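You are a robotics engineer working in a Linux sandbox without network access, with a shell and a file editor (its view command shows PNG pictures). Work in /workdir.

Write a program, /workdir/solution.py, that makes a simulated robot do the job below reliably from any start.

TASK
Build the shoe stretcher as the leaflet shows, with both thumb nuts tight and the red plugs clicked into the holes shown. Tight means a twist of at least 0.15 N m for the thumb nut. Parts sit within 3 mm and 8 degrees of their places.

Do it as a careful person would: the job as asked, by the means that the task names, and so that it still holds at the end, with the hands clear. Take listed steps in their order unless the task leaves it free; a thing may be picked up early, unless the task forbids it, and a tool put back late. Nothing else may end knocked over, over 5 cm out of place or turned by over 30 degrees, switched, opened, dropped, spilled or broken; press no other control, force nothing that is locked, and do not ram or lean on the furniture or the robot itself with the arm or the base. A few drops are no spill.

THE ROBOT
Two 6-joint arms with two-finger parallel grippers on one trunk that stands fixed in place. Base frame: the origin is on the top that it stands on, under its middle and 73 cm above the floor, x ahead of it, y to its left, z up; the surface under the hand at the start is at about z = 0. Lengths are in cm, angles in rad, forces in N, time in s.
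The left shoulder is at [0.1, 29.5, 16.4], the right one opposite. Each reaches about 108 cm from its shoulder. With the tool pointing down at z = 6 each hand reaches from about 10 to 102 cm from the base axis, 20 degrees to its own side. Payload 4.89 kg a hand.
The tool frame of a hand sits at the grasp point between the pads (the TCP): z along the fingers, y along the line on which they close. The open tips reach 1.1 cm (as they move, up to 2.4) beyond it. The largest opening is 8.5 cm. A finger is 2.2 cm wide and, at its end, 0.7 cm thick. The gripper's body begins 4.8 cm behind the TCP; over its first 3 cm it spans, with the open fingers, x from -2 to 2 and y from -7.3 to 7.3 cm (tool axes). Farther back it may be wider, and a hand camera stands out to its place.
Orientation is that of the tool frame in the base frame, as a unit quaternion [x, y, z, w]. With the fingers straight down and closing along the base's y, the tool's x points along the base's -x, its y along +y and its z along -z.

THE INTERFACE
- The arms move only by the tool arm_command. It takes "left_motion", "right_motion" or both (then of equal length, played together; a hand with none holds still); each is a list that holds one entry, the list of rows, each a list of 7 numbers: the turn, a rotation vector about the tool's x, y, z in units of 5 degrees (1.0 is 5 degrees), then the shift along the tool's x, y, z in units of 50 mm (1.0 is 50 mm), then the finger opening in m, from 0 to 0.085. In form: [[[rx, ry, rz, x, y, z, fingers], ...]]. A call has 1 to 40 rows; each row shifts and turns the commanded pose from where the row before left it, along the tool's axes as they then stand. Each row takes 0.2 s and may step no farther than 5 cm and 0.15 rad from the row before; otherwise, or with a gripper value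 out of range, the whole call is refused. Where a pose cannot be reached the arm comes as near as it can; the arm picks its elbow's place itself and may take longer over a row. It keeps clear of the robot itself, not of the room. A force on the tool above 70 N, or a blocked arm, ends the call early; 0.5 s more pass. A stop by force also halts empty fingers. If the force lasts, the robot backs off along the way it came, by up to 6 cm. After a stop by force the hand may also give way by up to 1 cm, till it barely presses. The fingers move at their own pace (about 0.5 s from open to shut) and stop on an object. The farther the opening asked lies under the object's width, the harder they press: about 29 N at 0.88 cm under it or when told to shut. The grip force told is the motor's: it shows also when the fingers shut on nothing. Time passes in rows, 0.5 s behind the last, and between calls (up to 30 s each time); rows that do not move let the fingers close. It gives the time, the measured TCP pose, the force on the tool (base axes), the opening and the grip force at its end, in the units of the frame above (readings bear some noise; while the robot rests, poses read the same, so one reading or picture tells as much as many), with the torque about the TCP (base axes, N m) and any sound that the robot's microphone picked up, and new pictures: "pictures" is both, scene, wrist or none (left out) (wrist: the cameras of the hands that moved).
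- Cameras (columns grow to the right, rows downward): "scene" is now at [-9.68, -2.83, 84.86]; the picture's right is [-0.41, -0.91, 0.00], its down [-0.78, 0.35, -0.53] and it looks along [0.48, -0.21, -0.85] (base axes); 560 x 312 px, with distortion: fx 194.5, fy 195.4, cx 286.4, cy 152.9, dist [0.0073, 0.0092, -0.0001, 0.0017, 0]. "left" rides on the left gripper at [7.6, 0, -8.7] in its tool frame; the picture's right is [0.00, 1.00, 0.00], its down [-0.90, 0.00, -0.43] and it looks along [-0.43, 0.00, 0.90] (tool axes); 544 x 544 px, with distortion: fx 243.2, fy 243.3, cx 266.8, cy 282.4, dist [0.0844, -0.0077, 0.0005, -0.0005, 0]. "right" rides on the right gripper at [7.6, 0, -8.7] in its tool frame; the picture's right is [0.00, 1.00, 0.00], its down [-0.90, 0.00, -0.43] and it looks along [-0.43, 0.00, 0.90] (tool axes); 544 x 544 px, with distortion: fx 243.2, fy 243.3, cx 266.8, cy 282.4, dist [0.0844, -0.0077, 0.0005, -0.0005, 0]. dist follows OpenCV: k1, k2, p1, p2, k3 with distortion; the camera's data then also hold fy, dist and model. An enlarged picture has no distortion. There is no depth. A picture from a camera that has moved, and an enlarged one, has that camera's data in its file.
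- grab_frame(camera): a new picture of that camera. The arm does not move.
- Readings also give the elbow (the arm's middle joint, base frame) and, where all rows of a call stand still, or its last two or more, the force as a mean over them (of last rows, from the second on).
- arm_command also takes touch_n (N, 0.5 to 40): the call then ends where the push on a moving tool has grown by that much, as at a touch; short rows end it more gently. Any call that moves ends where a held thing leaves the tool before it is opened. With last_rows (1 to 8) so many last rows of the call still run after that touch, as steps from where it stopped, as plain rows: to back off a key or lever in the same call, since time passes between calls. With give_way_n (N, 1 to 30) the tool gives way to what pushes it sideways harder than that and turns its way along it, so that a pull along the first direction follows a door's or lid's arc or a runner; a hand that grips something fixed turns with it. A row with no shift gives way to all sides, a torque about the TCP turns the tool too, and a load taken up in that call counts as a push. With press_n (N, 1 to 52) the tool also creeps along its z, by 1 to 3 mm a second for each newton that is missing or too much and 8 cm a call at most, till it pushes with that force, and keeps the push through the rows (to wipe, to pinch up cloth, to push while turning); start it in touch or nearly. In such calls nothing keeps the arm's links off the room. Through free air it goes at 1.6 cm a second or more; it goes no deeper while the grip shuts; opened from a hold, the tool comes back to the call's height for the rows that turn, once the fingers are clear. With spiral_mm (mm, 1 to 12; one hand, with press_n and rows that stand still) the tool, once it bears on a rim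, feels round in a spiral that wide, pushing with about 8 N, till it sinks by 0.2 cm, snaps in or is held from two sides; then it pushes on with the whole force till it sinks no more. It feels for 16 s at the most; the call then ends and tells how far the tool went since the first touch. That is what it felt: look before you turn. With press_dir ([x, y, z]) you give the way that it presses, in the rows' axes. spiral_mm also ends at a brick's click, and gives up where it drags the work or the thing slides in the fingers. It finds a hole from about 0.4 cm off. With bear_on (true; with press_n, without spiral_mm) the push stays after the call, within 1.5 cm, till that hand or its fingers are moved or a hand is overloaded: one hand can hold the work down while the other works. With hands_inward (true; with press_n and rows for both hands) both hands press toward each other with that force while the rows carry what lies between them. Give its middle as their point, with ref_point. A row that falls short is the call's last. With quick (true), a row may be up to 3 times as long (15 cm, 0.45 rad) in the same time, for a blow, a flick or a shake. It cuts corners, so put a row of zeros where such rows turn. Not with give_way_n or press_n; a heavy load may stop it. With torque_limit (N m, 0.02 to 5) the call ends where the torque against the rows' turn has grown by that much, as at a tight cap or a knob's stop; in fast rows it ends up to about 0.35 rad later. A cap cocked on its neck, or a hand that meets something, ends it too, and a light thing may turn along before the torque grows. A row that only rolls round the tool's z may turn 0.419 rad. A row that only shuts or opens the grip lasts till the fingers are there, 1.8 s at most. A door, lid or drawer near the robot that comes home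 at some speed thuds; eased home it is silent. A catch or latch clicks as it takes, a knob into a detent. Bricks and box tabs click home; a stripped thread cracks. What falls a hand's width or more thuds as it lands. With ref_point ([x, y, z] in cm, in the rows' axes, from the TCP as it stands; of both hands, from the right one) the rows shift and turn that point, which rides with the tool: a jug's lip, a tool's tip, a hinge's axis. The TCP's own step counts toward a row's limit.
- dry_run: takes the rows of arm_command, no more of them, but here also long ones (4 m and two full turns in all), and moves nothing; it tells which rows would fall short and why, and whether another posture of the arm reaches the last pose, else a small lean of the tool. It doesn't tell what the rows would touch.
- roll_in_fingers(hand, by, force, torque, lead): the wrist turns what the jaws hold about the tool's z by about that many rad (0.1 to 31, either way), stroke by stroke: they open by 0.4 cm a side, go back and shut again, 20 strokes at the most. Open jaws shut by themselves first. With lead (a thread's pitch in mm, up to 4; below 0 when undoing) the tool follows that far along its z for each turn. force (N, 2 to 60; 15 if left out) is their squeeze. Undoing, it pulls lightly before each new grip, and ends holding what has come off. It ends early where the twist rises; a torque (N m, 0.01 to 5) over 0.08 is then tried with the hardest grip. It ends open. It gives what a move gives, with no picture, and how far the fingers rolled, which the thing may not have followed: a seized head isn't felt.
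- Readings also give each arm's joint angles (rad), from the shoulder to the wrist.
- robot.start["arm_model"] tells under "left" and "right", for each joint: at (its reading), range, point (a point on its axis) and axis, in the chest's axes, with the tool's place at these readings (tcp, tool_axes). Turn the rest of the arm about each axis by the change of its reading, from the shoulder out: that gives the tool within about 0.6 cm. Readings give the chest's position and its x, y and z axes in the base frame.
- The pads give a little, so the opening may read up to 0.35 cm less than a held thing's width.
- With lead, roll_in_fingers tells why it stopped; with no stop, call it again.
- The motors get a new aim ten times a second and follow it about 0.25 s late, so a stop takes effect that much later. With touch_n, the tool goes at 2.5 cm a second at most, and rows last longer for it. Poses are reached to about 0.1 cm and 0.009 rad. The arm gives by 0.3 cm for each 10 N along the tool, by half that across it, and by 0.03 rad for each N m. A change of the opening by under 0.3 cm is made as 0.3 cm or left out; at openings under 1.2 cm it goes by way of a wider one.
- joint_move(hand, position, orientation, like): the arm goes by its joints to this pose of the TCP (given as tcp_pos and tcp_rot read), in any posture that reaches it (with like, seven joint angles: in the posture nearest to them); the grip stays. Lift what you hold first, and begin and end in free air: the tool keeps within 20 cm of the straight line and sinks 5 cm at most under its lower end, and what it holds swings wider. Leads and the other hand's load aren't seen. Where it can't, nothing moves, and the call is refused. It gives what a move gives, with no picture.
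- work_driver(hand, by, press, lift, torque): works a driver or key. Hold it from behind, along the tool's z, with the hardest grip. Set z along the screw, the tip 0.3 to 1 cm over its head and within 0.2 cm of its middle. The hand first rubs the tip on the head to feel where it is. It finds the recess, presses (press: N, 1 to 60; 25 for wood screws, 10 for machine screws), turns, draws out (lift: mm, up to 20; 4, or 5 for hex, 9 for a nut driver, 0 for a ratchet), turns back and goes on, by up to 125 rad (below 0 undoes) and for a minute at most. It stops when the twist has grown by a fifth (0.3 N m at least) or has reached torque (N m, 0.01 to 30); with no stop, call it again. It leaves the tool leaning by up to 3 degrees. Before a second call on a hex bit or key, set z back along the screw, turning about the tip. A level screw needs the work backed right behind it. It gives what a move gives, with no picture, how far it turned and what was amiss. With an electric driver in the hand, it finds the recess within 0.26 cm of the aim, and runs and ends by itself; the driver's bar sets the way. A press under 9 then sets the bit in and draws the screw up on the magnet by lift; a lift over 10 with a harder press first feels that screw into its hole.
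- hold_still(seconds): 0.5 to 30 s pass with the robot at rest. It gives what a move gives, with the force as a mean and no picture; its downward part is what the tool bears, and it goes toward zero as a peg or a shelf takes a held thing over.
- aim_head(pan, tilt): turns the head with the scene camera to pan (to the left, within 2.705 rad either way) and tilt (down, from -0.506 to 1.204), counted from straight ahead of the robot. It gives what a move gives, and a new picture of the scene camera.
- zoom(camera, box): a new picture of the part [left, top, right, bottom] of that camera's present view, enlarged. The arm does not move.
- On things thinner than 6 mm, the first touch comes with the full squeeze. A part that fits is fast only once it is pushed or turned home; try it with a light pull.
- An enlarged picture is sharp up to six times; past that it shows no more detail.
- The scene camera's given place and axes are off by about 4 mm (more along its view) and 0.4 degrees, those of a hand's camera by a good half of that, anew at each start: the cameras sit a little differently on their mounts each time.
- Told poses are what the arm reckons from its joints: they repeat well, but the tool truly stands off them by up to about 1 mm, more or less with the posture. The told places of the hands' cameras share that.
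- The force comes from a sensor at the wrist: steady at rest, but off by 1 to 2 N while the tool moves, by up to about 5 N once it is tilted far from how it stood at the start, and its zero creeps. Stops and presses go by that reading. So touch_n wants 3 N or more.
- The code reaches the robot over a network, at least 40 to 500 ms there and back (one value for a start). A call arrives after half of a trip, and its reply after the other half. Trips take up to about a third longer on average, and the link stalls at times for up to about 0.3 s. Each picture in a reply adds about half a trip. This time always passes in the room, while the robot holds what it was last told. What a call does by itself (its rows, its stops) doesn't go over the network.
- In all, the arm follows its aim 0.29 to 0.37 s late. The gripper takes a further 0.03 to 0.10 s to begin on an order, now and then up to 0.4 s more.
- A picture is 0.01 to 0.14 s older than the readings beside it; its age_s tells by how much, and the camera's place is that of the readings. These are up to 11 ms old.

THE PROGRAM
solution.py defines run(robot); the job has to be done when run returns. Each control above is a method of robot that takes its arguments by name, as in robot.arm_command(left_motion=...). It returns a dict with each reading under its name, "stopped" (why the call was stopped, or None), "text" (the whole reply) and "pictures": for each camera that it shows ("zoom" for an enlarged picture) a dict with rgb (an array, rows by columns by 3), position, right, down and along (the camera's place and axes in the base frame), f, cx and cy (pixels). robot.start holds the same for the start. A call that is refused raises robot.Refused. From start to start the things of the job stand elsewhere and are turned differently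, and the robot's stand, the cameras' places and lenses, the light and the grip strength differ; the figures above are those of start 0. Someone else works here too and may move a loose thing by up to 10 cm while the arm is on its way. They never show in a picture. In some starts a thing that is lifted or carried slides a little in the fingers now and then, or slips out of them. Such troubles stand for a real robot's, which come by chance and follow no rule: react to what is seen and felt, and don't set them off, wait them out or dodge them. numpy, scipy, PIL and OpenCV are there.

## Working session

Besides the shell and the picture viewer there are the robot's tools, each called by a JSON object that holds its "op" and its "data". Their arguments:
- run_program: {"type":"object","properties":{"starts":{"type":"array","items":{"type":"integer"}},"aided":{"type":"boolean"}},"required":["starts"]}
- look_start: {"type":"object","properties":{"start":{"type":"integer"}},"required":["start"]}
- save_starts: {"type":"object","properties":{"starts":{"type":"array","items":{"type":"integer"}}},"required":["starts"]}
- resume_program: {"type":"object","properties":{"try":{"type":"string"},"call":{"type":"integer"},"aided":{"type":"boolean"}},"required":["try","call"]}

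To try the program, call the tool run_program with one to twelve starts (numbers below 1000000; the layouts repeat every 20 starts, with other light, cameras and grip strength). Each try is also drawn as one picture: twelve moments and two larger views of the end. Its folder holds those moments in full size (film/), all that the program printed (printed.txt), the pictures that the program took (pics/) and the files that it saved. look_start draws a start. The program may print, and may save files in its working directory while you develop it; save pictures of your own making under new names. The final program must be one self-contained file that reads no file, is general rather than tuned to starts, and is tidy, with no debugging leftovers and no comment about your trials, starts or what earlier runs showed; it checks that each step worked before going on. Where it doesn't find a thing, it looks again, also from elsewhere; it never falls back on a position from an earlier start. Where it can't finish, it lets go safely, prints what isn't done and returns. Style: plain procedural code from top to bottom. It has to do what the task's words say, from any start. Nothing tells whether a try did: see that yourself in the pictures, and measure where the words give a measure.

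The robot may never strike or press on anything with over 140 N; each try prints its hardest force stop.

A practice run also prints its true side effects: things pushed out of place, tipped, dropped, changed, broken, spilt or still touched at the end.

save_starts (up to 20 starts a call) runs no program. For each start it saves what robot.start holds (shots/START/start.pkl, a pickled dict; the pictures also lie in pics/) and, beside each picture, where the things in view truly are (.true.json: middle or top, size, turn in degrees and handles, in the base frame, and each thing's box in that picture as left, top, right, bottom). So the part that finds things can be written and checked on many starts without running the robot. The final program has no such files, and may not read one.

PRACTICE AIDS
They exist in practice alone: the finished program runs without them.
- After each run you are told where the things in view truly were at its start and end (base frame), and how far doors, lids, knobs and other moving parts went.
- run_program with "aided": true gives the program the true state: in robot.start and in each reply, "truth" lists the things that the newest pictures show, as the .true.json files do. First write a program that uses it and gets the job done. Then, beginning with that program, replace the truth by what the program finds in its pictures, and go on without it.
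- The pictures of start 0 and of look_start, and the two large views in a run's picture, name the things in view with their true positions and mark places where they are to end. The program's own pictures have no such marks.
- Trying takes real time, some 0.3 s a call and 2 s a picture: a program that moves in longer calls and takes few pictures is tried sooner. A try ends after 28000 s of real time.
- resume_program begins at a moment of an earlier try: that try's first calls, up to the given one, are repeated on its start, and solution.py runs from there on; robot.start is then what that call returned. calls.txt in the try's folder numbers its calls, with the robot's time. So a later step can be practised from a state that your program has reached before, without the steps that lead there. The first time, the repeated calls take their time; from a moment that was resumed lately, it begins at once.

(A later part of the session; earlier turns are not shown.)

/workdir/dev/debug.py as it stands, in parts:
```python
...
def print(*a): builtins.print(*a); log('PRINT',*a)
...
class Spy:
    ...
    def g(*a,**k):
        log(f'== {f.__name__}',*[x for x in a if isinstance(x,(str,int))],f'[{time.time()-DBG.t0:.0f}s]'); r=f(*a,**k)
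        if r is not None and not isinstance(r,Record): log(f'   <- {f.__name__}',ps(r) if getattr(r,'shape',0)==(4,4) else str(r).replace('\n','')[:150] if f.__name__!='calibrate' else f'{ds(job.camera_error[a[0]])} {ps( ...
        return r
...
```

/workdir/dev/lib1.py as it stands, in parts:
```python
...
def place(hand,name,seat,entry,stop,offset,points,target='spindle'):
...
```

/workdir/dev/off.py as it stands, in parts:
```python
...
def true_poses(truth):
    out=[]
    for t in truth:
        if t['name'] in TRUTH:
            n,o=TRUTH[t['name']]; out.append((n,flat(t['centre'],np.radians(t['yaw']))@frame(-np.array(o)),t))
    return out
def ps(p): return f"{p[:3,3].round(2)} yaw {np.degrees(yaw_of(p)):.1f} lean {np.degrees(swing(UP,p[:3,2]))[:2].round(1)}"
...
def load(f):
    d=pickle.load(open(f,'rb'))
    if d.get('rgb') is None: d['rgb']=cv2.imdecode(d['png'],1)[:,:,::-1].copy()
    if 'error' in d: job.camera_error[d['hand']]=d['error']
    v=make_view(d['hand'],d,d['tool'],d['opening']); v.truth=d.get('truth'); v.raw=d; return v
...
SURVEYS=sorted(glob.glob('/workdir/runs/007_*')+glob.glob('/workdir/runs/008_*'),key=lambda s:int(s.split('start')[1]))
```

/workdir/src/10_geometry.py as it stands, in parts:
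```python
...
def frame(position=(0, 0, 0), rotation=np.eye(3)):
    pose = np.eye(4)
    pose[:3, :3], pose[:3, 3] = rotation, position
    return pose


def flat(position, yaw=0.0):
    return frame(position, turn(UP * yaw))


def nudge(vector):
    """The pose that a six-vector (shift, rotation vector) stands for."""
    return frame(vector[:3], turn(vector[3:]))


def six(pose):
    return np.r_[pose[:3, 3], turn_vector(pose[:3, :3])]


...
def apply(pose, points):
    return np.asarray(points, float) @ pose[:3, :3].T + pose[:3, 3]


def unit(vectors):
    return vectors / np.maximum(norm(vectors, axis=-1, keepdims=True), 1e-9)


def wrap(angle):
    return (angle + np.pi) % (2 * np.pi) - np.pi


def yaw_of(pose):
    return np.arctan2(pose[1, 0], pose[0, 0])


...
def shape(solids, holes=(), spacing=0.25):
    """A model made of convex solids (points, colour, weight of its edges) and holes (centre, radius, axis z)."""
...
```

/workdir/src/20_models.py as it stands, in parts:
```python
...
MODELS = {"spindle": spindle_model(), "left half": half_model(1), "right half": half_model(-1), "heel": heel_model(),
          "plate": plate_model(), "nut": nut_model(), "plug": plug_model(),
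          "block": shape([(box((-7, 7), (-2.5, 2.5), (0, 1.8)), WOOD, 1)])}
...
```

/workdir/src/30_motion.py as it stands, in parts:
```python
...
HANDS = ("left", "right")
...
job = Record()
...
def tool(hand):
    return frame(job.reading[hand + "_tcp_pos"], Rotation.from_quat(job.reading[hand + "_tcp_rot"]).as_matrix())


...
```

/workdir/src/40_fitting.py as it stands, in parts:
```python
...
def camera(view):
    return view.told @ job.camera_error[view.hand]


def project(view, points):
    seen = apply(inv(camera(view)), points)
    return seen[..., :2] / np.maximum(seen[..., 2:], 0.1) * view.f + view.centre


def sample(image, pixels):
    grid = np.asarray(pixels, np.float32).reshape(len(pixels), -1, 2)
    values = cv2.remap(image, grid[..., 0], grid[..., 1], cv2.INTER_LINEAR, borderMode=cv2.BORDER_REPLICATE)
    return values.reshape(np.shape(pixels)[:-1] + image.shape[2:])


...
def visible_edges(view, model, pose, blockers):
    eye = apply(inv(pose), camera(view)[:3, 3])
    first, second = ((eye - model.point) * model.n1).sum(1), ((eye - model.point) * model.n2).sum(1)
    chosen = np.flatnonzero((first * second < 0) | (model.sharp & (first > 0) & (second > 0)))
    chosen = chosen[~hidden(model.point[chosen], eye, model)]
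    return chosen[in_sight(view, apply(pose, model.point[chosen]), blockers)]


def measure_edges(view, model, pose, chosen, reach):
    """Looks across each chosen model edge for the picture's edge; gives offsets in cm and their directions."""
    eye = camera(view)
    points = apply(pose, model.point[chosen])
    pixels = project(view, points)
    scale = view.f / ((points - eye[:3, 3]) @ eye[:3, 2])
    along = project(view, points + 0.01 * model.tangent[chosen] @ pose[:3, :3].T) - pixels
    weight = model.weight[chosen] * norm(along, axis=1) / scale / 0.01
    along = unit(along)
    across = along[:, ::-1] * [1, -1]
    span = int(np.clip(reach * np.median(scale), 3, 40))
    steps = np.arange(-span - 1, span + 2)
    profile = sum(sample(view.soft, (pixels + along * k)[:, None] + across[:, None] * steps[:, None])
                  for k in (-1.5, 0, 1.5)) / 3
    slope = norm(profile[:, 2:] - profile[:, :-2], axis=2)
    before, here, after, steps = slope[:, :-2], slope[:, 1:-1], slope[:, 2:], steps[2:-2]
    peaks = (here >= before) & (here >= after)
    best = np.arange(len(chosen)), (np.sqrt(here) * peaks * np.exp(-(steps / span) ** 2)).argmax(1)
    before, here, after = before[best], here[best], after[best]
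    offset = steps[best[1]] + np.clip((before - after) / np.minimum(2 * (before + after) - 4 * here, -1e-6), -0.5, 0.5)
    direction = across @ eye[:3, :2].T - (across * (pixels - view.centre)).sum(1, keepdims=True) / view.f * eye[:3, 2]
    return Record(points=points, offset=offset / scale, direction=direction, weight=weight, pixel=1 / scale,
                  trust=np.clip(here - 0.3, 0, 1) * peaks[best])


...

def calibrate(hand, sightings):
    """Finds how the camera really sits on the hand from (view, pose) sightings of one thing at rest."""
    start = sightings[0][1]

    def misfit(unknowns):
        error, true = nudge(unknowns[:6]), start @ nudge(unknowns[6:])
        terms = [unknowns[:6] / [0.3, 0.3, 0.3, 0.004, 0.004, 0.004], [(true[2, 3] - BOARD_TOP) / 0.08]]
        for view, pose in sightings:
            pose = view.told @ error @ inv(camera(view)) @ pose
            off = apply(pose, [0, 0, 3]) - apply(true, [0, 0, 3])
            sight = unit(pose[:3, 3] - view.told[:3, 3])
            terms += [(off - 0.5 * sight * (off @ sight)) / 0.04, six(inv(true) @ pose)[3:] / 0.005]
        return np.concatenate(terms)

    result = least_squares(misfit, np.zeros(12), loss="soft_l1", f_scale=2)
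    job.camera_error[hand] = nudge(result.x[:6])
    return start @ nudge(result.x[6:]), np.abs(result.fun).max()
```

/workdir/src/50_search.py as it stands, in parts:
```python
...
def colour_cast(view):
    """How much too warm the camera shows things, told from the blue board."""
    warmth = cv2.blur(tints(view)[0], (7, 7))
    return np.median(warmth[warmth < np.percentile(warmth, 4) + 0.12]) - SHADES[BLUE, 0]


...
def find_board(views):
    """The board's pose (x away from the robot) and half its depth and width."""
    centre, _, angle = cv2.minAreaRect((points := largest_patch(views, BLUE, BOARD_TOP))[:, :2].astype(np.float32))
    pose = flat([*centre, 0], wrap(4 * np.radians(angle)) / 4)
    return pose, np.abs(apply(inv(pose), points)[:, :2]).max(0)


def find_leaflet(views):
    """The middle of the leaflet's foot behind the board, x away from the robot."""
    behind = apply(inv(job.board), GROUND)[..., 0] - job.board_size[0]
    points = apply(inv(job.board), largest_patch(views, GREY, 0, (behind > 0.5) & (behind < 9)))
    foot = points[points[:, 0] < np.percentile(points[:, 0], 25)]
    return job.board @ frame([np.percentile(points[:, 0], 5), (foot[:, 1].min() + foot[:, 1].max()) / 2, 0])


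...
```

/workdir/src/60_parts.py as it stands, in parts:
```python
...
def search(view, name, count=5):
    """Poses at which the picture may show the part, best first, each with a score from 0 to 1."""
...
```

```bash
cd /workdir && cp -r src tmp/src_013 && python - <<'EOF'
s=open('src/40_fitting.py').read()
a=s.index('def measure_edges'); b=s.index('def calibrate')
new='''def scan_edges(view, model, pose, chosen, reach, pivot):
    """The picture's contrast along a line across each chosen edge, and how the edge moves with the pose."""
    eye = camera(view)
    points = apply(pose, model.point[chosen])
    pixels = project(view, points)
    pixel = (points - eye[:3, 3]) @ eye[:3, 2] / view.f
    along = project(view, points + 0.01 * model.tangent[chosen] @ pose[:3, :3].T) - pixels
    weight = model.weight[chosen] * norm(along, axis=1) * pixel / 0.01
    along = unit(along)
    across = along[:, ::-1] * [1, -1]
    span = int(np.clip(reach / np.median(pixel), 3, 60))
    steps = np.arange(-span - 1, span + 2)
    profile = sum(sample(view.soft, (pixels + along * k)[:, None] + across[:, None] * steps[:, None])
                  for k in (-1.5, 0, 1.5)) / 3
    direction = across @ eye[:3, :2].T - (across * (pixels - view.centre)).sum(1, keepdims=True) / view.f * eye[:3, 2]
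    direction = direction @ pivot[:3, :3]
    return Record(contrast=norm(profile[:, 2:] - profile[:, :-2], axis=2), span=span, pixel=pixel, weight=weight,
                  slopes=np.hstack([direction, np.cross(apply(inv(pivot), points), direction)]))


def best_guess(scans, limits):
    """Of many small changes of the pose, the one that puts the edges on most contrast."""
    changes = np.vstack([np.zeros(6), np.random.default_rng(0).normal(size=(1500, 6)) * limits / 2])
    score = 0
    for scan in scans:
        contrast = cv2.GaussianBlur(scan.contrast.clip(max=1.2), (0, 1), max(0.5, 0.04 / np.median(scan.pixel)))
        steps = (changes @ scan.slopes.T / scan.pixel).round().astype(int).clip(-scan.span, scan.span)
        score += contrast[np.arange(len(contrast)), steps + scan.span] @ scan.weight
    return changes[score.argmax()]


def nearest_edges(scan):
    """How far each edge lies from the likeliest peak of contrast, and how far that peak is to be trusted."""
    before, here, after = scan.contrast[:, :-2], scan.contrast[:, 1:-1], scan.contrast[:, 2:]
    steps, peaks = np.arange(1 - scan.span, scan.span), (here >= before) & (here >= after)
    best = np.arange(len(here)), (np.sqrt(here) * peaks * np.exp(-(steps / scan.span) ** 2)).argmax(1)
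    before, here, after = before[best], here[best], after[best]
    between = np.clip((before - after) / np.minimum(2 * (before + after) - 4 * here, -1e-6), -0.5, 0.5)
    return (steps[best[1]] + between) * scan.pixel, np.clip(here - 0.3, 0, 1) * peaks[best]


def least_change(scans, reach, firmness, pull):
    """The change of the pose that lays the edges on their peaks, and the share of them that it brings there."""
    offset, trust = np.hstack([nearest_edges(scan) for scan in scans])
    slopes, weight, pixel = (np.concatenate([vars(scan)[key] for scan in scans]) for key in ("slopes", "weight", "pixel"))
    change = np.zeros(6)
    for _ in range(5):
        vote = weight * trust / (0.06 * (1 + ((offset - slopes @ change) / (0.35 * reach + 0.2 * pixel)) ** 2)) ** 2
        change = np.linalg.solve(slopes.T @ (slopes * vote[:, None]) + np.diag(firmness),
                                 slopes.T @ (vote * offset) + firmness * pull)
    match = np.exp(-((offset - slopes @ change) / (0.05 + 0.5 * pixel)) ** 2)
    return change, (weight * trust * match).sum() / max(weight.sum(), 10)


def fit(model, expected, views, spread, blockers=(), reach=0.6, pivot=None):
    """Moves a pose, by about reach at most, until the model's edges lie on those of the pictures.

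    spread tells how far it is likely to be from the expected pose, along and about the pivot's axes.
    Returns the pose and the share of its visible edges that were found in place.
    """
    pivot = flat(apply(expected, model.middle)) if pivot is None else pivot
    pose, spread, size = expected, np.array(spread, float), norm(model.corners - model.middle, axis=1).max()
    stages = [(True, radius) for radius in (reach, reach / 2.5) if radius > 0.2]
    for coarse, radius in stages + [(False, min(reach, radius)) for radius in (0.25, 0.15, 0.1)]:
        chosen = [(view, visible_edges(view, model, pose, blockers)) for view in views]
        scans = [scan_edges(view, model, pose, edges, radius * (1.3 if coarse else 1), pivot)
                 for view, edges in chosen if len(edges) > 5]
        if not scans:
            return pose, 0.0
        if coarse:
            change = best_guess(scans, np.minimum(2 * spread, np.repeat([radius, 0.7 * radius / size], 3)))
        else:
            change, share = least_change(scans, radius, spread ** -2, six(inv(pivot) @ expected @ inv(pose) @ pivot))
        pose = pivot @ nudge(change) @ inv(pivot) @ pose
    return pose, share


'''
open('src/40_fitting.py','w').write(s[:a]+new+s[b:])
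EOF
grep -n "FROM_AFAR\|(0.15,)\|(0.12, 0.1)" src/*.py | cut -c1-170; cat tmp/s2.py
```

```text
src/60_parts.py:35:FROM_AFAR = (0.7, 0.5, 0.35, 0.25, 0.15, 0.1)
src/60_parts.py:85:            pose, quality = fit(model, pose, [view], spread, known, FROM_AFAR[:5])
src/60_parts.py:176:            pose, quality = fit(model_of(name), job.poses[name], [view], ANYHOW, things(name), FROM_AFAR)
src/60_parts.py:196:            seen, quality = fit(job.stretcher, pose, [view], [1, 1, 0.5, 0.03, 0.03, 0.2], things("spindle"), FROM_AFAR + (0.1,))
src/70_handling.py:72:    if min(quality, fit(model, pose, [second], LYING, things(name), (0.15,))[1]) < 0.35:
src/70_handling.py:150:    pose, quality = fit(job.stretcher, job.poses["spindle"], [view], LYING, blockers, FROM_AFAR)
src/70_handling.py:157:    return fit(MODELS[carrier], pose @ seat, [view], [0.1, 0.1, 0.05, 0.005, 0.005, 0.015], blockers, (0.12, 0.1))[0] @ inv(seat)
exec(open('/workdir/dev/off.py').read())
LEVEL={'plate':1.7,'plug':2.8}
YAWS={'spindle':np.arange(120)*np.pi/60,'block':np.arange(30)*np.pi/30,'heel':np.arange(12)*np.pi/6,'plate':np.arange(18)*np.pi/18,'nut':[0],'plug':[0]}
ims=[]
for r in SURVEYS[int(sys.argv[1])::2]:
    views=[load(f'{r}/{n}.pkl') for n in ('sw_left','sw_right')]
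    job.cast={v.hand:colour_cast(v) for v in views}
    job.board,job.board_size=find_board(views); lf=find_leaflet(views)
    TP=[x for v in views for x in true_poses(v.truth)]
    known=[(obstacle([np.array([(x,y,z) for x,z in((0,0),(15.3,26.5),(19,0)) for y in (-21,21)])]),lf)]
    t0=time.time(); out=[]
    for kind,n in [('plug',3),('block',1),('spindle',1),('left half',1),('right half',1),('heel',1),('plate',1),('nut',2)]:
        m=MODELS[kind]; c=[]
        for v in views:
            maps=clues(v,known); full=colours(v)
            for s,p in guesses(v,maps,m,frame([0,0,LEVEL.get(kind,1)]),YAWS.get(kind,np.arange(60)*np.pi/30),6):
                p,q=fit(m,p,[v],[1,1,.15,.02,.02,.2],known,reaches=(.7,.5,.35,.25,.2))
                cm,vis=colour_match(v,full,m,p)
                e=min([norm(apply(p,m.middle)-apply(tp,m.middle))+(kind not in('nut','plug'))*abs(wrap((yaw_of(p)-yaw_of(tp))*(1+(kind=='plate'))))*3 for k,tp,_ in TP if k==kind] or [0])
                c.append((q*cm*s*vis**.5,s,q,cm,vis,e,p,v.hand))
        c.sort(key=lambda a:-a[0]); got=[]
        for a in c:
            if len(got)<n and all(norm(a[6][:3,3]-b[6][:3,3])>1.6 for b in got): got.append(a)
        for a in got: known.append((m,a[6]))
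        wrong,wp=max([(a[0],a[6][:2,3].round()) for a in c if a[5]>1.5] or [(0,0)],key=lambda a:a[0])
        out.append(f"{kind[:5]} "+'/'.join(f"{a[0]:.2f}"+('' if a[5]<1.2 else f'!!({a[5]:.1f})') for a in got)+f"<{wrong:.2f}{wp if kind=='nut' else ''}>")
    print(r[-7:],' '.join(out),round(time.time()-t0,1),flush=True)
```

```bash
cd /workdir && sed -i 's/known, FROM_AFAR\[:5\])/known, 0.8)/; s/things(name), FROM_AFAR)/things(name), 0.9)/; s/\[1, 1, 0.5, 0.03, 0.03, 0.2\], things("spindle"), FROM_AFAR + (0.1,))/[1, 1, 0.3, 0.02, 0.02, 0.05], things("spindle"), 0.9)/; /^FROM_AFAR/d' src/60_parts.py && sed -i 's/things(name), (0.15,))/things(name), 0.15)/; s/blockers, FROM_AFAR)/blockers, 0.8)/; s/blockers, (0.12, 0.1))/blockers, 0.12)/' src/70_handling.py && cat > tmp/s3.py <<'EOF'
# survey on saved wide pictures with the real search()
import sys
exec(open('/workdir/dev/off.py').read())
if len(sys.argv)>2:
    for _f in sorted(glob.glob(sys.argv[2]+'/*.py')): exec(compile(open(_f).read(),_f,'exec'))
    job.camera_error={h:np.eye(4) for h in HANDS}
for r in SURVEYS[int(sys.argv[1])::2]:
    views=[load(f'{r}/{n}.pkl') for n in ('sw_left','sw_right')]
    job.cast={v.hand:colour_cast(v) for v in views}
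    job.board,job.board_size=find_board(views); job.leaflet=find_leaflet(views); job.poses={}; job.stretcher=MODELS['spindle']
    TP=[x for v in views for x in true_poses(v.truth)]
    t0=time.time(); out=[]
    for name in ["plug 1","plug 2","plug 3","block","spindle","left half","right half","heel","plate","nut 1","nut 2"]:
        kind=name.rstrip(' 123'); m=MODELS[kind]
        c=sorted([g for v in views for g in search(v,name)],key=lambda g:-g[0])
        def err(p): return min([norm(apply(p,m.middle)-apply(tp,m.middle))+(kind not in('nut','plug'))*abs(wrap((yaw_of(p)-yaw_of(tp))*(1+(kind=='plate'))))*3 for k,tp,_ in TP if k==kind] or [0])
        if not c: out.append(name+' none'); continue
        job.poses[name]=c[0][1]; e=err(c[0][1]); wrong=max([s for s,p in c if err(p)>1.5] or [0])
        out.append(f"{kind[:5]} {c[0][0]:.2f}"+('' if e<1.2 else f'!!({e:.1f})')+f"<{wrong:.2f}>")
    print(r[-7:],' '.join(out).replace('0.','.'),round(time.time()-t0,1),flush=True)
EOF
export OMP_NUM_THREADS=1 OPENBLAS_NUM_THREADS=1; (python tmp/s3.py 0 > tmp/o0.txt 2>&1 &  python tmp/s3.py 1 > tmp/o1.txt 2>&1; wait); cat tmp/o0.txt tmp/o1.txt
```

```text
_start0 plug .82<.71> plug .77<.71> plug .68<.66> block .73<.00> spind .52<.14> left  .61<.22> right .50<.20> heel .59<.44> plate .59<.29> nut .64<.25> nut .48<.25> 7.3
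_start2 plug .73<.65> plug .72<.65> plug .70<.65> block .72<.00> spind .49<.14> left  .62<.28> right .52<.25> heel .46<.35> plate .64<.30> nut .49<.30> nut .47<.30> 7.2
_start4 plug .86<.00> plug .85<.00> plug .85<.00> block .83<.00> spind .60<.23> left  .60<.28> right .59<.23> heel .66<.30> plate .63<.32> nut .69<.30> nut .50<.30> 7.3
_start6 plug .77<.00> plug .75<.00> plug .74<.00> block .83<.00> spind .41<.20> left  .59<.27> right .63<.23> heel .61<.50> plate .59<.27> nut .71<.26> nut .56<.26> 7.4
_start9 plug .91<.00> plug .85<.00> plug .83<.00> block .85<.00> spind .49<.12> left  .56<.21> right .52<.20> heel .66<.42> plate .65<.33> nut .68<.38> nut .65<.38> 7.7
start11 plug .86<.67> plug .78<.67> plug .78<.67> block .82<.00> spind .48<.20> left  .64<.26> right .61<.25> heel .59<.44> plate .67<.26> nut .56<.33> nut .56<.33> 7.5
start13 plug .87<.00> plug .87<.00> plug .81<.00> block .79<.00> spind .50<.13> left  .59<.23> right .52<.24> heel .66<.39> plate .72<.32> nut .67<.37> nut .61<.37> 7.4
start15 plug .81<.00> plug .78<.00> plug .76<.00> block .81<.00> spind .55<.23> left  .66<.20> right .50<.16> heel .68<.40> plate .72<.24> nut .48<.40> nut .47<.40> 7.4
start17 plug .76<.00> plug .73<.00> plug .71!!(1.5)<.00> block .78<.00> spind .54<.14> left  .58<.24> right .60<.17> heel .49<.41> plate .65<.21> nut .47<.32> nut .35!!(16.4)<.35> 6.9
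start19 plug .84<.79> plug .83<.79> plug .82<.00> block .79<.00> spind .53<.13> left  .67<.22> right .50<.20> heel .57<.38> plate .76<.28> nut .56<.32> nut .50<.32> 7.6
art1021 plug .82<.00> plug .82<.00> plug .81<.00> block .83<.00> spind .54<.15> left  .67<.29> right .62<.23> heel .71<.44> plate .74<.29> nut .67<.36> nut .64<.36> 7.3
_start1 plug .82<.00> plug .81<.71> plug .65<.00> block .74<.00> spind .53<.15> left  .67<.25> right .54<.22> heel .64<.43> plate .71<.15> nut .62<.32> nut .58<.32> 7.9
_start3 plug .75<.00> plug .65<.00> plug .64<.00> block .81<.00> spind .52<.17> left  .60<.27> right .55<.20> heel .62<.46> plate .67<.26> nut .64<.31> nut .51<.31> 7.8
_start5 plug .87<.00> plug .80<.57> plug .69<.57> block .80<.00> spind .57<.24> left  .60<.25> right .62<.21> heel .60<.35> plate .60<.28> nut .71<.22> nut .48<.22> 7.5
_start7 plug .87<.70> plug .77<.70> plug .74<.70> block .80<.00> spind .56<.21> left  .62<.25> right .64<.22> heel .66<.47> plate .55<.31> nut .62<.24> nut .52<.24> 7.3
start10 plug .85<.00> plug .83<.00> plug .80<.00> block .82<.00> spind .47<.18> left  .59<.25> right .61<.26> heel .64<.40> plate .74<.26> nut .51<.36> nut .51<.36> 7.4
start12 plug .84<.00> plug .82<.00> plug .76<.00> block .82<.00> spind .57<.15> left  .60<.28> right .62<.27> heel .65<.50> plate .63<.27> nut .68<.28> nut .48<.28> 7.7
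start14 plug .89<.00> plug .83<.77> plug .81<.00> block .74<.00> spind .59<.12> left  .58<.25> right .61<.23> heel .48<.27> plate .61<.26> nut .62<.22> nut .57<.24> 7.1
start16 plug .89<.00> plug .87<.00> plug .82<.00> block .83<.00> spind .48<.23> left  .63<.30> right .63<.23> heel .70<.47> plate .63<.29> nut .68<.30> nut .51<.30> 7.7
start18 plug .90<.00> plug .89<.00> plug .84<.00> block .84<.00> spind .50<.12> left  .64<.27> right .66<.26> heel .66<.47> plate .75<.38> nut .65<.40> nut .56<.40> 7.3
start28 plug .84<.62> plug .80<.62> plug .73<.62> block .70<.00> spind .46<.17> left  .62<.27> right .62<.27> heel .48<.45> plate .63<.27> nut .67<.36> nut .58<.36> 7.7
art5042 plug .82<.68> plug .79<.68> plug .75<.68> block .73<.00> spind .51<.16> left  .67<.26> right .57<.24> heel .55<.35> plate .65<.31> nut .51<.26> nut .49<.26> 7.4
```

```bash
cd /workdir && cat > tmp/f3.py <<'EOF'
exec(open('/workdir/dev/off.py').read())
d='runs/013_start68'
v0=load(f'{d}/v044.pkl'); L=v0.raw['state']['load']['left']; 
for i in (42,44,45,46,47,48):
    v=load(f'{d}/v{i:03d}.pkl'); t=[t for n,p,t in true_poses(v.truth) if n=='left half'][0]
    for S,r in (([0.3,0.1,0.15,0.04,0.08,0.08],0.6),([0.3,0.05,0.2,0.02,0.2,0.04],1.0),([0.4,0.05,0.3,0.02,0.2,0.04],1.5)):
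        p,q=fit(MODELS['left half'],v.tool@L.pose,[v],S,(),r,pivot=v.tool@frame([0,0,1.8]))
        print(i,r,round(q,2),ps(p),t['tilt'])
EOF
python tmp/f3.py; grep -n "true\|side" runs/013_start17/calls.txt | head -3
```

```text
42 0.6 0.84 [32.33 -2.85  7.91] yaw -90.1 lean [0.3 1. ] 1
42 1.0 0.83 [32.33 -2.85  7.91] yaw -90.1 lean [0.3 1. ] 1
42 1.5 0.83 [32.33 -2.85  7.91] yaw -90.1 lean [0.3 1. ] 1
44 0.6 0.83 [32.35 -2.48  7.27] yaw -90.2 lean [ 0.2 -0.3] 0
44 1.0 0.83 [32.35 -2.48  7.27] yaw -90.2 lean [ 0.2 -0.3] 0
44 1.5 0.83 [32.35 -2.48  7.27] yaw -90.2 lean [ 0.2 -0.3] 0
45 0.6 0.41 [32.27 -2.47  7.56] yaw -89.5 lean [ 4.  -0.7] 8
45 1.0 0.83 [32.22 -2.42  7.86] yaw -89.6 lean [7.6 0.7] 8
45 1.5 0.83 [32.22 -2.42  7.86] yaw -89.6 lean [7.6 0.7] 8
46 0.6 0.35 [32.18 -2.48  7.38] yaw -89.0 lean [2.4 1.1] 10
46 1.0 0.34 [32.22 -2.48  7.38] yaw -89.1 lean [2.4 0.5] 10
46 1.5 0.84 [32.29 -2.36  7.98] yaw -90.1 lean [9.7 1.1] 10
47 0.6 0.36 [32.23 -2.6   7.3 ] yaw -89.3 lean [1.6 0.6] 8
47 1.0 0.34 [32.25 -2.24  7.16] yaw -89.5 lean [ 1.3 -0.2] 8
47 1.5 0.39 [32.3  -2.53  7.52] yaw -89.9 lean [4.5 0.1] 8
48 0.6 0.35 [32.23 -2.68  6.97] yaw -89.3 lean [-3.5  0.2] 3
48 1.0 0.33 [32.31 -1.95  7.13] yaw -90.0 lean [-3.  -0.5] 3
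48 1.5 0.37 [32.26 -2.71  6.81] yaw -89.6 lean [-2.  -0.5] 3
```

```bash
cd /workdir && grep -n "dry" runs/013_start6/log.txt | cut -c1-230 | sed -n '1,200p' | awk 'NR%9==0' | head -14; python - <<'EOF'
import pickle,glob,numpy as np
np.set_printoptions(precision=2,suppress=True)
s=pickle.load(open(sorted(glob.glob('/workdir/shots/*/start.pkl'))[0],'rb'))
for h in ('left','right'):
    m=s['arm_model'][h]
    for k in m: print(h,k,np.array(m[k]).round(2).tolist())
EOF
```

```text
139:   #105 dry right hand would fall short: row 2, 3, 4, 5, 6, 7 (row 2: the arm would meet the other arm; short by 2.1 cm and 0.419 rad; another posture of the arm reaches the last pose)
160:   #122 dry left hand would fall short: row 4 (row 4: the arm would meet the robot's body; short by 1.9 cm and 0.0 rad; another posture of the arm reaches the last pose)
174:   #135 dry right hand would fall short: row 2, 3, 4, 5, 6, 7 (row 2: the arm would meet the other arm; short by 2.3 cm and 0.454 rad; another posture of the arm reaches the last pose)
198:   #153 dry right hand would fall short: row 4, 5 (row 4: the arm would meet the other arm; short by 15.5 cm and 0.401 rad; no clear posture reaches the last pose from here)
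221:   #173 dry left hand would fall short: row 4, 5 (row 4: the arm would meet the robot's body; short by 5.0 cm and 0.0 rad; another posture of the arm reaches the last pose)
235:   #186 dry right hand would fall short: row 3, 4, 5, 6 (row 3: the arm would meet the other arm; short by 4.1 cm and 0.716 rad; another posture of the arm reaches the last pose)
259:   #204 dry right hand would fall short: row 3, 4 (row 3: the arm would meet the other arm; short by 12.2 cm and 0.157 rad; another posture of the arm reaches the last pose)
left at [0.44, 0.29, 0.0, 1.26, 1.56, 1.57, 0.44]
left range [[-2.97, 2.97], [-1.66, 1.95], [0.0, 0.0], [0.03, 2.86], [-1.15, 4.76], [-2.97, 2.97], [-3.05, 3.05]]
left point [[6.0, 42.0, 0.0], [0.15, 29.5, 0.0], [0.15, 29.5, 0.0], [16.81, 36.17, 40.7], [52.3, 19.54, 41.26], [46.92, 8.04, 41.26], [55.97, 3.8, 31.26]]
left axis [[0.0, 0.0, -1.0], [0.42, 0.91, 0.0], [0.0, 0.0, 0.0], [0.42, 0.91, 0.0], [-0.42, -0.91, 0.0], [0.91, -0.42, 0.0], [0.0, 0.0, 1.0]]Traceback (most recent call last):
  File "<stdin>", line 6, in <module>
numpy._core._exceptions._UFuncOutputCastingError: Cannot cast ufunc 'multiply' output from dtype('float64') to dtype('bool') with casting rule 'same_kind'
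```

```bash
cd /workdir && ls runs/013_start6/film | head -20; python - <<'EOF'
import cv2,numpy as np,glob
ims=[]
for s in (0,6,17,68):
    f=sorted(glob.glob(f'/workdir/runs/013_start{s}/film/*'))
    im=cv2.imread(f[11] if len(f)>11 else f[-1]); print(im.shape); ims.append(cv2.resize(im,(600,600*im.shape[0]//im.shape[1])))
cv2.imwrite('/workdir/tmp/a.png',np.vstack([np.hstack(ims[:2]),np.hstack(ims[2:])]))
EOF
```

```text
00_0s.png
01_19s.png
02_32s.png
03_53s.png
04_75s.png
05_96s.png
06_111s.png
07_133s.png
08_163s.png
09_199s.png
10_223s.png
11_249s.png
(400, 640, 3)
(400, 640, 3)
(400, 640, 3)
(400, 640, 3)
```

View /workdir/tmp/a.png

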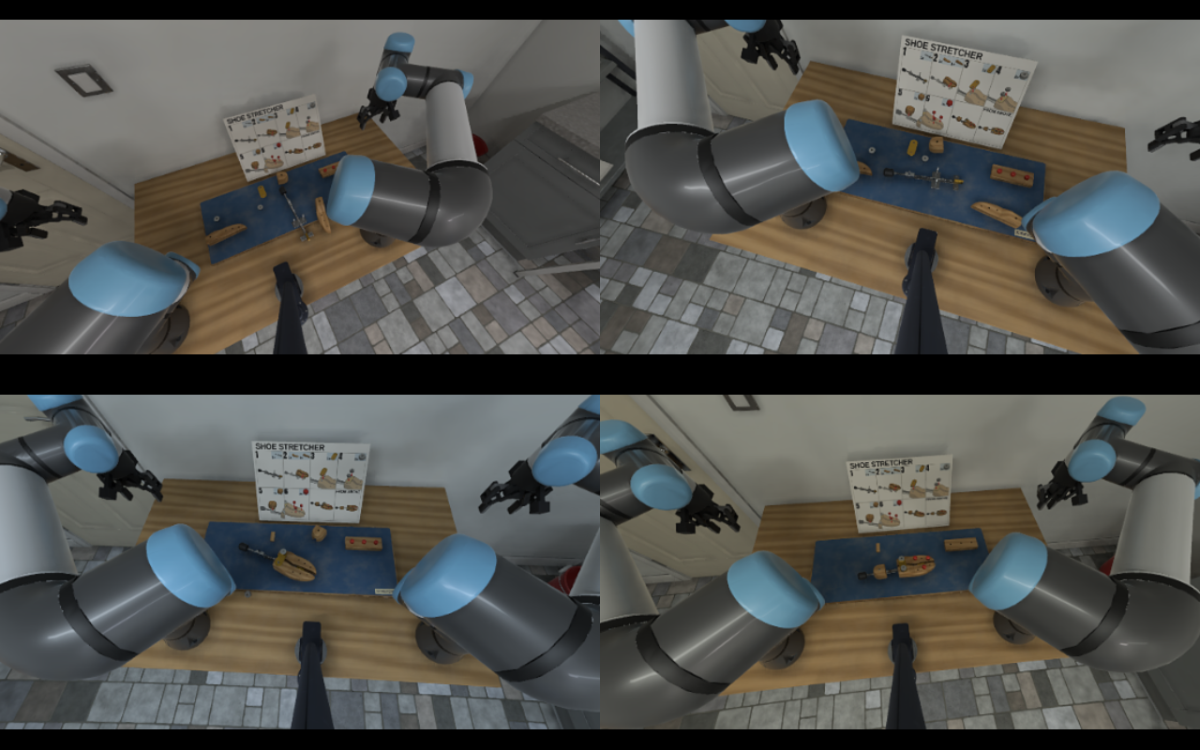

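```bash
cd /workdir && sed -n '484,567p' runs/013_start68/log.txt | grep -v "^  search" | cut -c1-200 | sed 's/stopped in row \([0-9]*\) ([a-z ]*): the force on the tool.*/STOP\1/'; grep -n "touch_n': 6" runs/013_start68/log.txt | tail -5 | cut -c1-150
```

```text
  fit098 v[97] heel q 0.80 [41.25 -1.92  1.01] yaw -18.7 lean [0.1 0.4] | moved [ 0.02 -0.01 -0.04] [-0.1  0.2 -0.1] | true-fit [-0.07  0.06  0.04] yaw -18.0 tilt 0
   #405 t1076 R 3  [41.07 -1.84  7.78] y-18.8 F[-0.9, 0.41, 0.08] T[-0.07, -0.14, -0.01] w7.05 g0.1 
   #406 t1078 R 9 {'touch_n': 6} [41.05 -1.87  4.77] y-18.8 F[-0.7, 0.48, 0.58] T[-0.06, -0.12, 0.0] w7.05 g0.0 
   #407 t1080 R 1  [41.06 -1.87  4.81] y-18.9 F[-0.86, 0.45, 1.12] T[-0.06, -0.1, 0.0] w5.2 g39.0 
   #408 t1082 R 6  [41.05 -1.88  6.24] y-18.8 F[-0.85, 0.45, -0.82] T[-0.06, -0.11, -0.02] w5.2 g38.7 
   #409 t1084 R 6  [41.01 -1.9  11.81] y-18.8 F[-1.0, 0.2, 0.2] T[-0.01, -0.12, -0.03] w4.03 g0.0 stopped in row 4 (right hand): the held thing left the tool; the commanded pose is now the measured on
PRINT fit_heel: the heel is not in the fingers
== clear_hands [2060s]
   #410 t1085 L 1  [38.   52.   28.04] y0.2 F[0.05, -1.02, -0.54] T[0.14, -0.07, -0.01] w5.25 g0.0 
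   #411 t1086 L 3  [37.98 52.02 28.16] y0.2 F[0.06, -0.65, -0.41] T[0.1, 0.01, 0.0] w5.25 g0.2 
   #412 t1088 R 1  [41.01 -1.9  11.8 ] y-18.8 F[-0.58, 0.39, -0.18] T[-0.03, -0.06, -0.02] w4.84 g0.0 
   #413 t1089 R 3  [41.01 -1.9  12.31] y-18.8 F[-0.89, 0.78, -0.38] T[-0.1, -0.12, -0.02] w4.84 g0.0 
== fit_heel [2063s]
== take right heel [2063s]
== inspect right heel [2063s]
   #415 t1093 R 11  [47.21  2.42 22.29] y34.0 F[-0.92, 0.28, 0.05] T[-0.01, -0.12, -0.02] w4.84 g0.1 
  fit099 v[98] heel q 0.14 [41.29 -1.91  8.  ] yaw -29.8 lean [-2.2  0.4] | moved [ 0.07  0.07 -0.09] [ -2.5  -0.4 -11.2] | true-fit [-0.33  0.83 -6.95] yaw -15.0 tilt 0
== find heel [2066s]
   #418 t1096 R 9  [44.03 -1.95 22.08] y0.2 F[-0.66, 0.5, 0.41] T[-0.12, -0.01, 0.04] w4.84 g0.0 
   #422 t1102 R 10  [46.91  3.4  15.21] y35.5 F[-0.31, 0.52, 0.16] T[-0.03, -0.07, -0.01] w4.84 g0.0 
  fit100 v[101] heel q 0.85 [40.99 -0.99  0.95] yaw -14.8 lean [-0.2 -0.1] | moved [ 0.01 -0.02 -0.02] [ 0.1 -0.2 -0. ] | true-fit [0.01 0.04 0.1 ] yaw -15.0 tilt 0
   #425 t1106 R 11  [40.78 -0.88 12.23] y-15.2 F[-0.29, 0.75, 0.15] T[-0.1, -0.03, -0.01] w7.05 g0.1 
   #426 t1109 R 12 {'touch_n': 8} [40.81 -0.91  7.6 ] y-14.7 F[-0.52, 0.49, 0.27] T[-0.01, -0.07, 0.0] w7.05 g0.1 
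  fit101 v[101, 102] heel q 0.78 [40.98 -0.99  1.06] yaw -15.0 lean [-0.   0.2] | moved [-0.01 -0.01  0.11] [-0.1  0.2 -0.1] | true-fit [ 0.01  0.04 -0.01] yaw -15.0 tilt 0
  fit102 v[102] heel q 0.79 [40.99 -1.    1.03] yaw -15.0 lean [0.  0.4] | moved [ 0.02 -0.   -0.03] [ 0.   0.2 -0. ] | true-fit [-0.01  0.05  0.01] yaw -15.0 tilt 0
   #428 t1111 R 3  [40.77 -0.9   7.8 ] y-15.2 F[-0.52, 0.6, 0.2] T[-0.05, -0.04, -0.01] w7.05 g0.1 
   #429 t1114 R 9 {'touch_n': 6} [40.7  -0.95  4.74] y-15.2 F[-0.53, 0.5, 0.55] T[-0.04, -0.08, 0.01] w7.05 g0.0 
   #430 t1115 R 1  [40.7  -0.95  4.79] y-15.2 F[-0.44, 0.7, 1.48] T[-0.09, -0.07, 0.0] w5.2 g38.8 
   #431 t1118 R 6  [40.71 -0.93  6.28] y-15.2 F[-0.62, 0.59, -0.78] T[-0.08, -0.06, -0.02] w5.2 g38.6 
   #432 t1120 R 6  [40.69 -0.94 12.26] y-15.2 F[-0.76, 0.48, -0.71] T[-0.07, -0.07, -0.03] w5.2 g38.5 
  fit103 v[103] heel q 0.73 [40.93 -1.07  8.48] yaw -15.2 lean [0.  0.5] | moved [-0.02 -0.05 -0.1 ] [-0.1  0.5 -0.2] | true-fit [-0.06  0.12 -0.03] yaw -15.0 tilt 0
== put_on right spindle [2088s]
   #436 t1125 R 14  [25.46 -0.12 12.21] y-84.8 F[-0.37, 0.58, -0.28] T[-0.02, -0.01, 0.0] w5.2 g38.5 
  fit104 v[104] spindle q 0.75 [31.18 -2.86  1.  ] yaw -85.4 lean [0.2 0.2] | moved [ 0.02 -0.04 -0.01] [-0.  -0.1 -0.4] | true-fit [-0.03  0.09  0.03] yaw -85.0 tilt 0
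  fit105 v[104] spindle q 0.75 [31.18 -2.86  1.  ] yaw -85.4 lean [0.2 0.2] | moved [ 0. -0. -0.] [-0. -0. -0.] | true-fit [-0.03  0.09  0.03] yaw -85.0 tilt 0
   #438 t1128 R 8  [30.55  6.6  10.42] y-85.2 F[-0.44, 0.69, -0.26] T[-0.05, -0.07, 0.01] w5.2 g39.0 
  fit106 v[105] heel q 0.75 [30.57  6.3   6.66] yaw -85.2 lean [0.4 0.1] | moved [0.02 0.05 0.02] [-0.1  0.1  0. ] | true-fit [-0.06  0.12 -0.01] yaw -85.0 tilt 0
   #440 t1130 R 3  [30.42  6.62  9.57] y-85.8 F[-0.47, 0.64, -0.06] T[-0.02, -0.1, 0.01] w5.2 g38.4 
  fit107 v[106] heel q 0.80 [30.47  6.31  5.8 ] yaw -85.7 lean [0.3 0.1] | moved [ 0.01  0.03 -0.01] [ 0.  -0.1  0. ] | true-fit [-0.06  0.1  -0.05] yaw -86.0 tilt 0
   #442 t1138 R 33 {'touch_n': 6} [30.41  6.6   5.19] y-85.8 F[-0.6, 0.9, 1.6] T[-0.14, -0.05, 0.0] w5.2 g39.4 STOP32
   <- put_on [-9.2   0.    0.38] yaw 0.0 lean [0. 0.]
   #443 t1140 R 5 {'press_n': 10} [30.41  6.61  5.19] y-85.8 F[-1.62, -0.92, 7.82] T[-0.14, -0.03, 0.0] w5.2 g38.6 
   #444 t1142 R 1  [30.41  6.61  5.19] y-85.8 F[-0.46, 0.62, 0.74] T[-0.11, -0.07, 0.01] w6.4 g0.1 
   #445 t1144 R 7  [30.39  6.62 11.95] y-85.8 F[-0.61, 0.21, -0.23] T[0.01, -0.12, -0.02] w6.4 g0.0 
== check_seat right heel [2118s]
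  fit108 v[107] spindle q 0.57 [31.17 -2.87  1.02] yaw -85.5 lean [0.2 0. ] | moved [ 0.01 -0.01  0.02] [ 0.2 -0.1 -0.1] | true-fit [-0.02  0.09  0.02] yaw -85.0 tilt 0
  fit109 v[107] heel q 0.79 [30.45  6.36  1.43] yaw -85.6 lean [0.5 0.1] | moved [-0.06  0.01 -0.  ] [-0.1  0.3 -0.1] | true-fit [-0.04  0.06  0.02] yaw -86.0 tilt 0
== fit_plug plug 1 1 0 [2119s]
== take right plug 1 [2119s]
== inspect right plug 1 [2119s]
   #448 t1150 R 16  [ 47.93 -23.79  15.1 ] y6.3 F[-0.52, 0.43, 0.05] T[-0.08, -0.11, 0.0] w6.4 g0.2 
  fit110 v[108] plug q 0.97 [ 40.54 -24.39   2.79] yaw 0.2 lean [ 0.2 -0.2] | moved [0.15 0.29 0.05] [-0.1  0.  -0. ] | true-fit [-0.04 -0.01  0.01] yaw -90.0 tilt 0
   #451 t1153 R 8  [ 40.52 -24.43  12.35] y30.3 F[-0.31, 0.56, -0.15] T[-0.07, 0.0, -0.01] w3.51 g0.0 
   #452 t1156 R 11 {'touch_n': 8} [ 40.55 -24.41   8.03] y30.3 F[-0.36, 0.59, 0.36] T[-0.02, -0.08, 0.01] w3.48 g0.0 
  fit111 v[108, 109] plug q 0.88 [ 40.53 -24.42   2.84] yaw 30.2 lean [-1.9  1.1] | moved [-0.03 -0.02  0.06] [-1.   1.9  0.1] | true-fit [-0.03  0.01 -0.04] yaw -90.0 tilt 0
  fit112 v[109] plug q 0.83 [ 40.52 -24.43   2.87] yaw 30.7 lean [-1.9  1.1] | moved [-0.02 -0.01  0.02] [-0.   0.   0.5] | true-fit [-0.02  0.03 -0.07] yaw -90.0 tilt 0
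   #454 t1158 R 3  [ 40.56 -24.42   8.12] y30.1 F[-0.24, 0.84, 0.1] T[-0.14, -0.01, 0.01] w3.48 g0.1 
   #455 t1161 R 8 {'touch_n': 6} [ 40.55 -24.39   5.37] y30.1 F[-0.3, 0.95, 0.21] T[-0.11, -0.05, 0.0] w3.48 g0.0 
   #456 t1162 R 1  [ 40.56 -24.39   5.38] y30.1 F[-0.46, 0.94, 0.38] T[-0.09, -0.02, 0.0] w1.69 g39.0 
   #457 t1165 R 6  [ 40.57 -24.38   6.88] y30.1 F[-0.78, 0.47, -0.22] T[-0.1, -0.09, -0.03] w1.69 g38.4 
   #458 t1167 R 5  [ 40.53 -24.37  12.29] y30.1 F[-0.54, 0.59, -0.29] T[-0.14, -0.01, -0.02] w1.69 g38.9 
  fit113 v[110] plug q 0.94 [ 40.53 -24.42   9.78] yaw 30.3 lean [-0.1 -0. ] | moved [ 0.01 -0.05  0.02] [-0.2 -0.1  0. ] | true-fit [-0.03  0.01 -0.08] yaw -90.0 tilt 0
== put_on right left half [2136s]
   #462 t1171 R 13  [39.26 -2.08 12.31] y94.5 F[-0.36, 0.78, 0.07] T[-0.01, -0.02, -0.01] w1.69 g38.7 
  fit114 v[111] spindle q 0.78 [31.26 -2.8   1.08] yaw -85.4 lean [-0.  0.] | moved [-0.07  0.1   0.06] [-0.1 -0.2  0.1] | true-fit [-0.1   0.01 -0.03] yaw -85.0 tilt 0
  fit115 v[111] left half q 0.76 [33.33 -2.63  1.48] yaw -85.0 lean [ 0. -0.] | moved [ 0.   -0.03  0.03] [0.1 0.1 0.3] | true-fit [-0.07 -0.02 -0.08] yaw -85.0 tilt 0
   #464 t1175 R 9  [34.28 -8.37  8.77] y94.5 F[-0.39, 0.78, 0.07] T[-0.03, -0.09, 0.0] w1.69 g38.2 
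  fit116 v[112] plug q 0.92 [34.29 -8.45  6.26] yaw 94.5 lean [0.  0.1] | moved [-0.06  0.03  0.  ] [ 0.1  0.  -0.1] | true-fit [ 0.01  0.05 -0.06] yaw -26.0 tilt 0
   #466 t1177 R 3  [34.27 -8.28  7.81] y94.9 F[-0.32, 0.92, 0.21] T[-0.11, -0.01, 0.0] w1.69 g38.9 
  fit117 v[113] plug q 0.91 [34.3  -8.37  5.3 ] yaw 95.0 lean [0.2 0.1] | moved [-0.01 -0.02  0.  ] [-0.1 -0.2  0.1] | true-fit [ 0.    0.07 -0.1 ] yaw -25.0 tilt 0
   #468 t1180 R 12 {'touch_n': 6} [34.28 -8.29  6.73] y94.9 F[-0.5, 0.9, 1.2] T[-0.1, -0.08, 0.01] w1.69 g38.1 STOP11
   <- put_on [5.8  2.6  2.98] yaw 180.0 lean [0. 0.]
   #469 t1182 R 5 {'press_n': 10} [34.32 -8.26  6.71] y94.9 F[-1.67, -0.05, 8.48] T[-0.19, -0.05, 0.01] w1.69 g39.2 
   #470 t1184 R 5 {'press_n': 20} [34.32 -8.25  6.69] y94.9 F[-2.2, -2.15, 17.76] T[-0.18, -0.05, 0.01] w1.69 g38.9 
   #471 t1186 R 5 {'press_n': 30} [34.34 -8.29  6.6 ] y95.1 F[-5.38, -3.96, 28.09] T[-0.27, 0.14, 0.01] w1.69 g39.0 
      > heard: snap
   #472 t1188 R 5  [34.35 -8.28  6.6 ] y95.1 F[-5.01, -2.53, 22.39] T[-0.18, 0.04, 0.01] w1.69 g38.8 
   #473 t1190 R 1  [34.34 -8.28  6.6 ] y95.1 F[-0.37, 0.88, 0.63] T[-0.09, -0.06, 0.0] w2.65 g0.0 
   #474 t1192 R 6  [34.27 -8.3  11.51] y95.1 F[-0.63, 0.62, -0.12] T[-0.12, -0.02, -0.03] w2.65 g0.1 
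== check_seat right plug 1 [2175s]
  fit118 v[114] spindle q 0.76 [31.24 -2.83  1.05] yaw -85.1 lean [-0.2  0.5] | moved [ 0.03 -0.03 -0.03] [-0.5 -0.1  0.3] | true-fit [-0.08  0.03  0.02] yaw -85.0 tilt 0
  fit119 v[114] plug q 0.92 [34.33 -8.36  4.09] yaw -85.1 lean [-0.2  0.3] | moved [-0.02 -0.02  0.07] [ 0.2  0.  -0. ] | true-fit [-0.03  0.06 -0.09] yaw -25.0 tilt 0
556:   #468 t1180 R 12 {'touch_n': 6} [34.28 -8.29  6.73] y94.9 F[-0.5, 0.9, 1.2] T[-0.1, -0.08, 0.01] w1.69 g38.1 stopped in row 11 (right hand): the
579:   #485 t1210 R 8 {'touch_n': 6} [ 40.62 -33.68   5.57] y-1.9 F[-0.63, 0.41, 0.46] T[-0.06, -0.09, -0.01] w3.56 g0.0 
593:   #499 t1232 R 12 {'touch_n': 6} [ 29.96 -11.27   6.84] y34.6 F[-1.69, -0.2, 8.07] T[-0.07, -0.07, 0.0] w1.69 g38.5 stopped in row 12 (right hand
616:   #516 t1260 R 8 {'touch_n': 6} [ 40.54 -29.06   5.49] y-0.1 F[-0.28, 0.72, 0.68] T[-0.07, -0.04, 0.0] w3.51 g0.0 
629:   #529 t1278 R 11 {'touch_n': 6} [ 33.84 -13.47   6.83] y5.2 F[-0.7, 0.5, 1.3] T[-0.04, -0.06, -0.01] w1.69 g39.1 stopped in row 10 (right hand):
```

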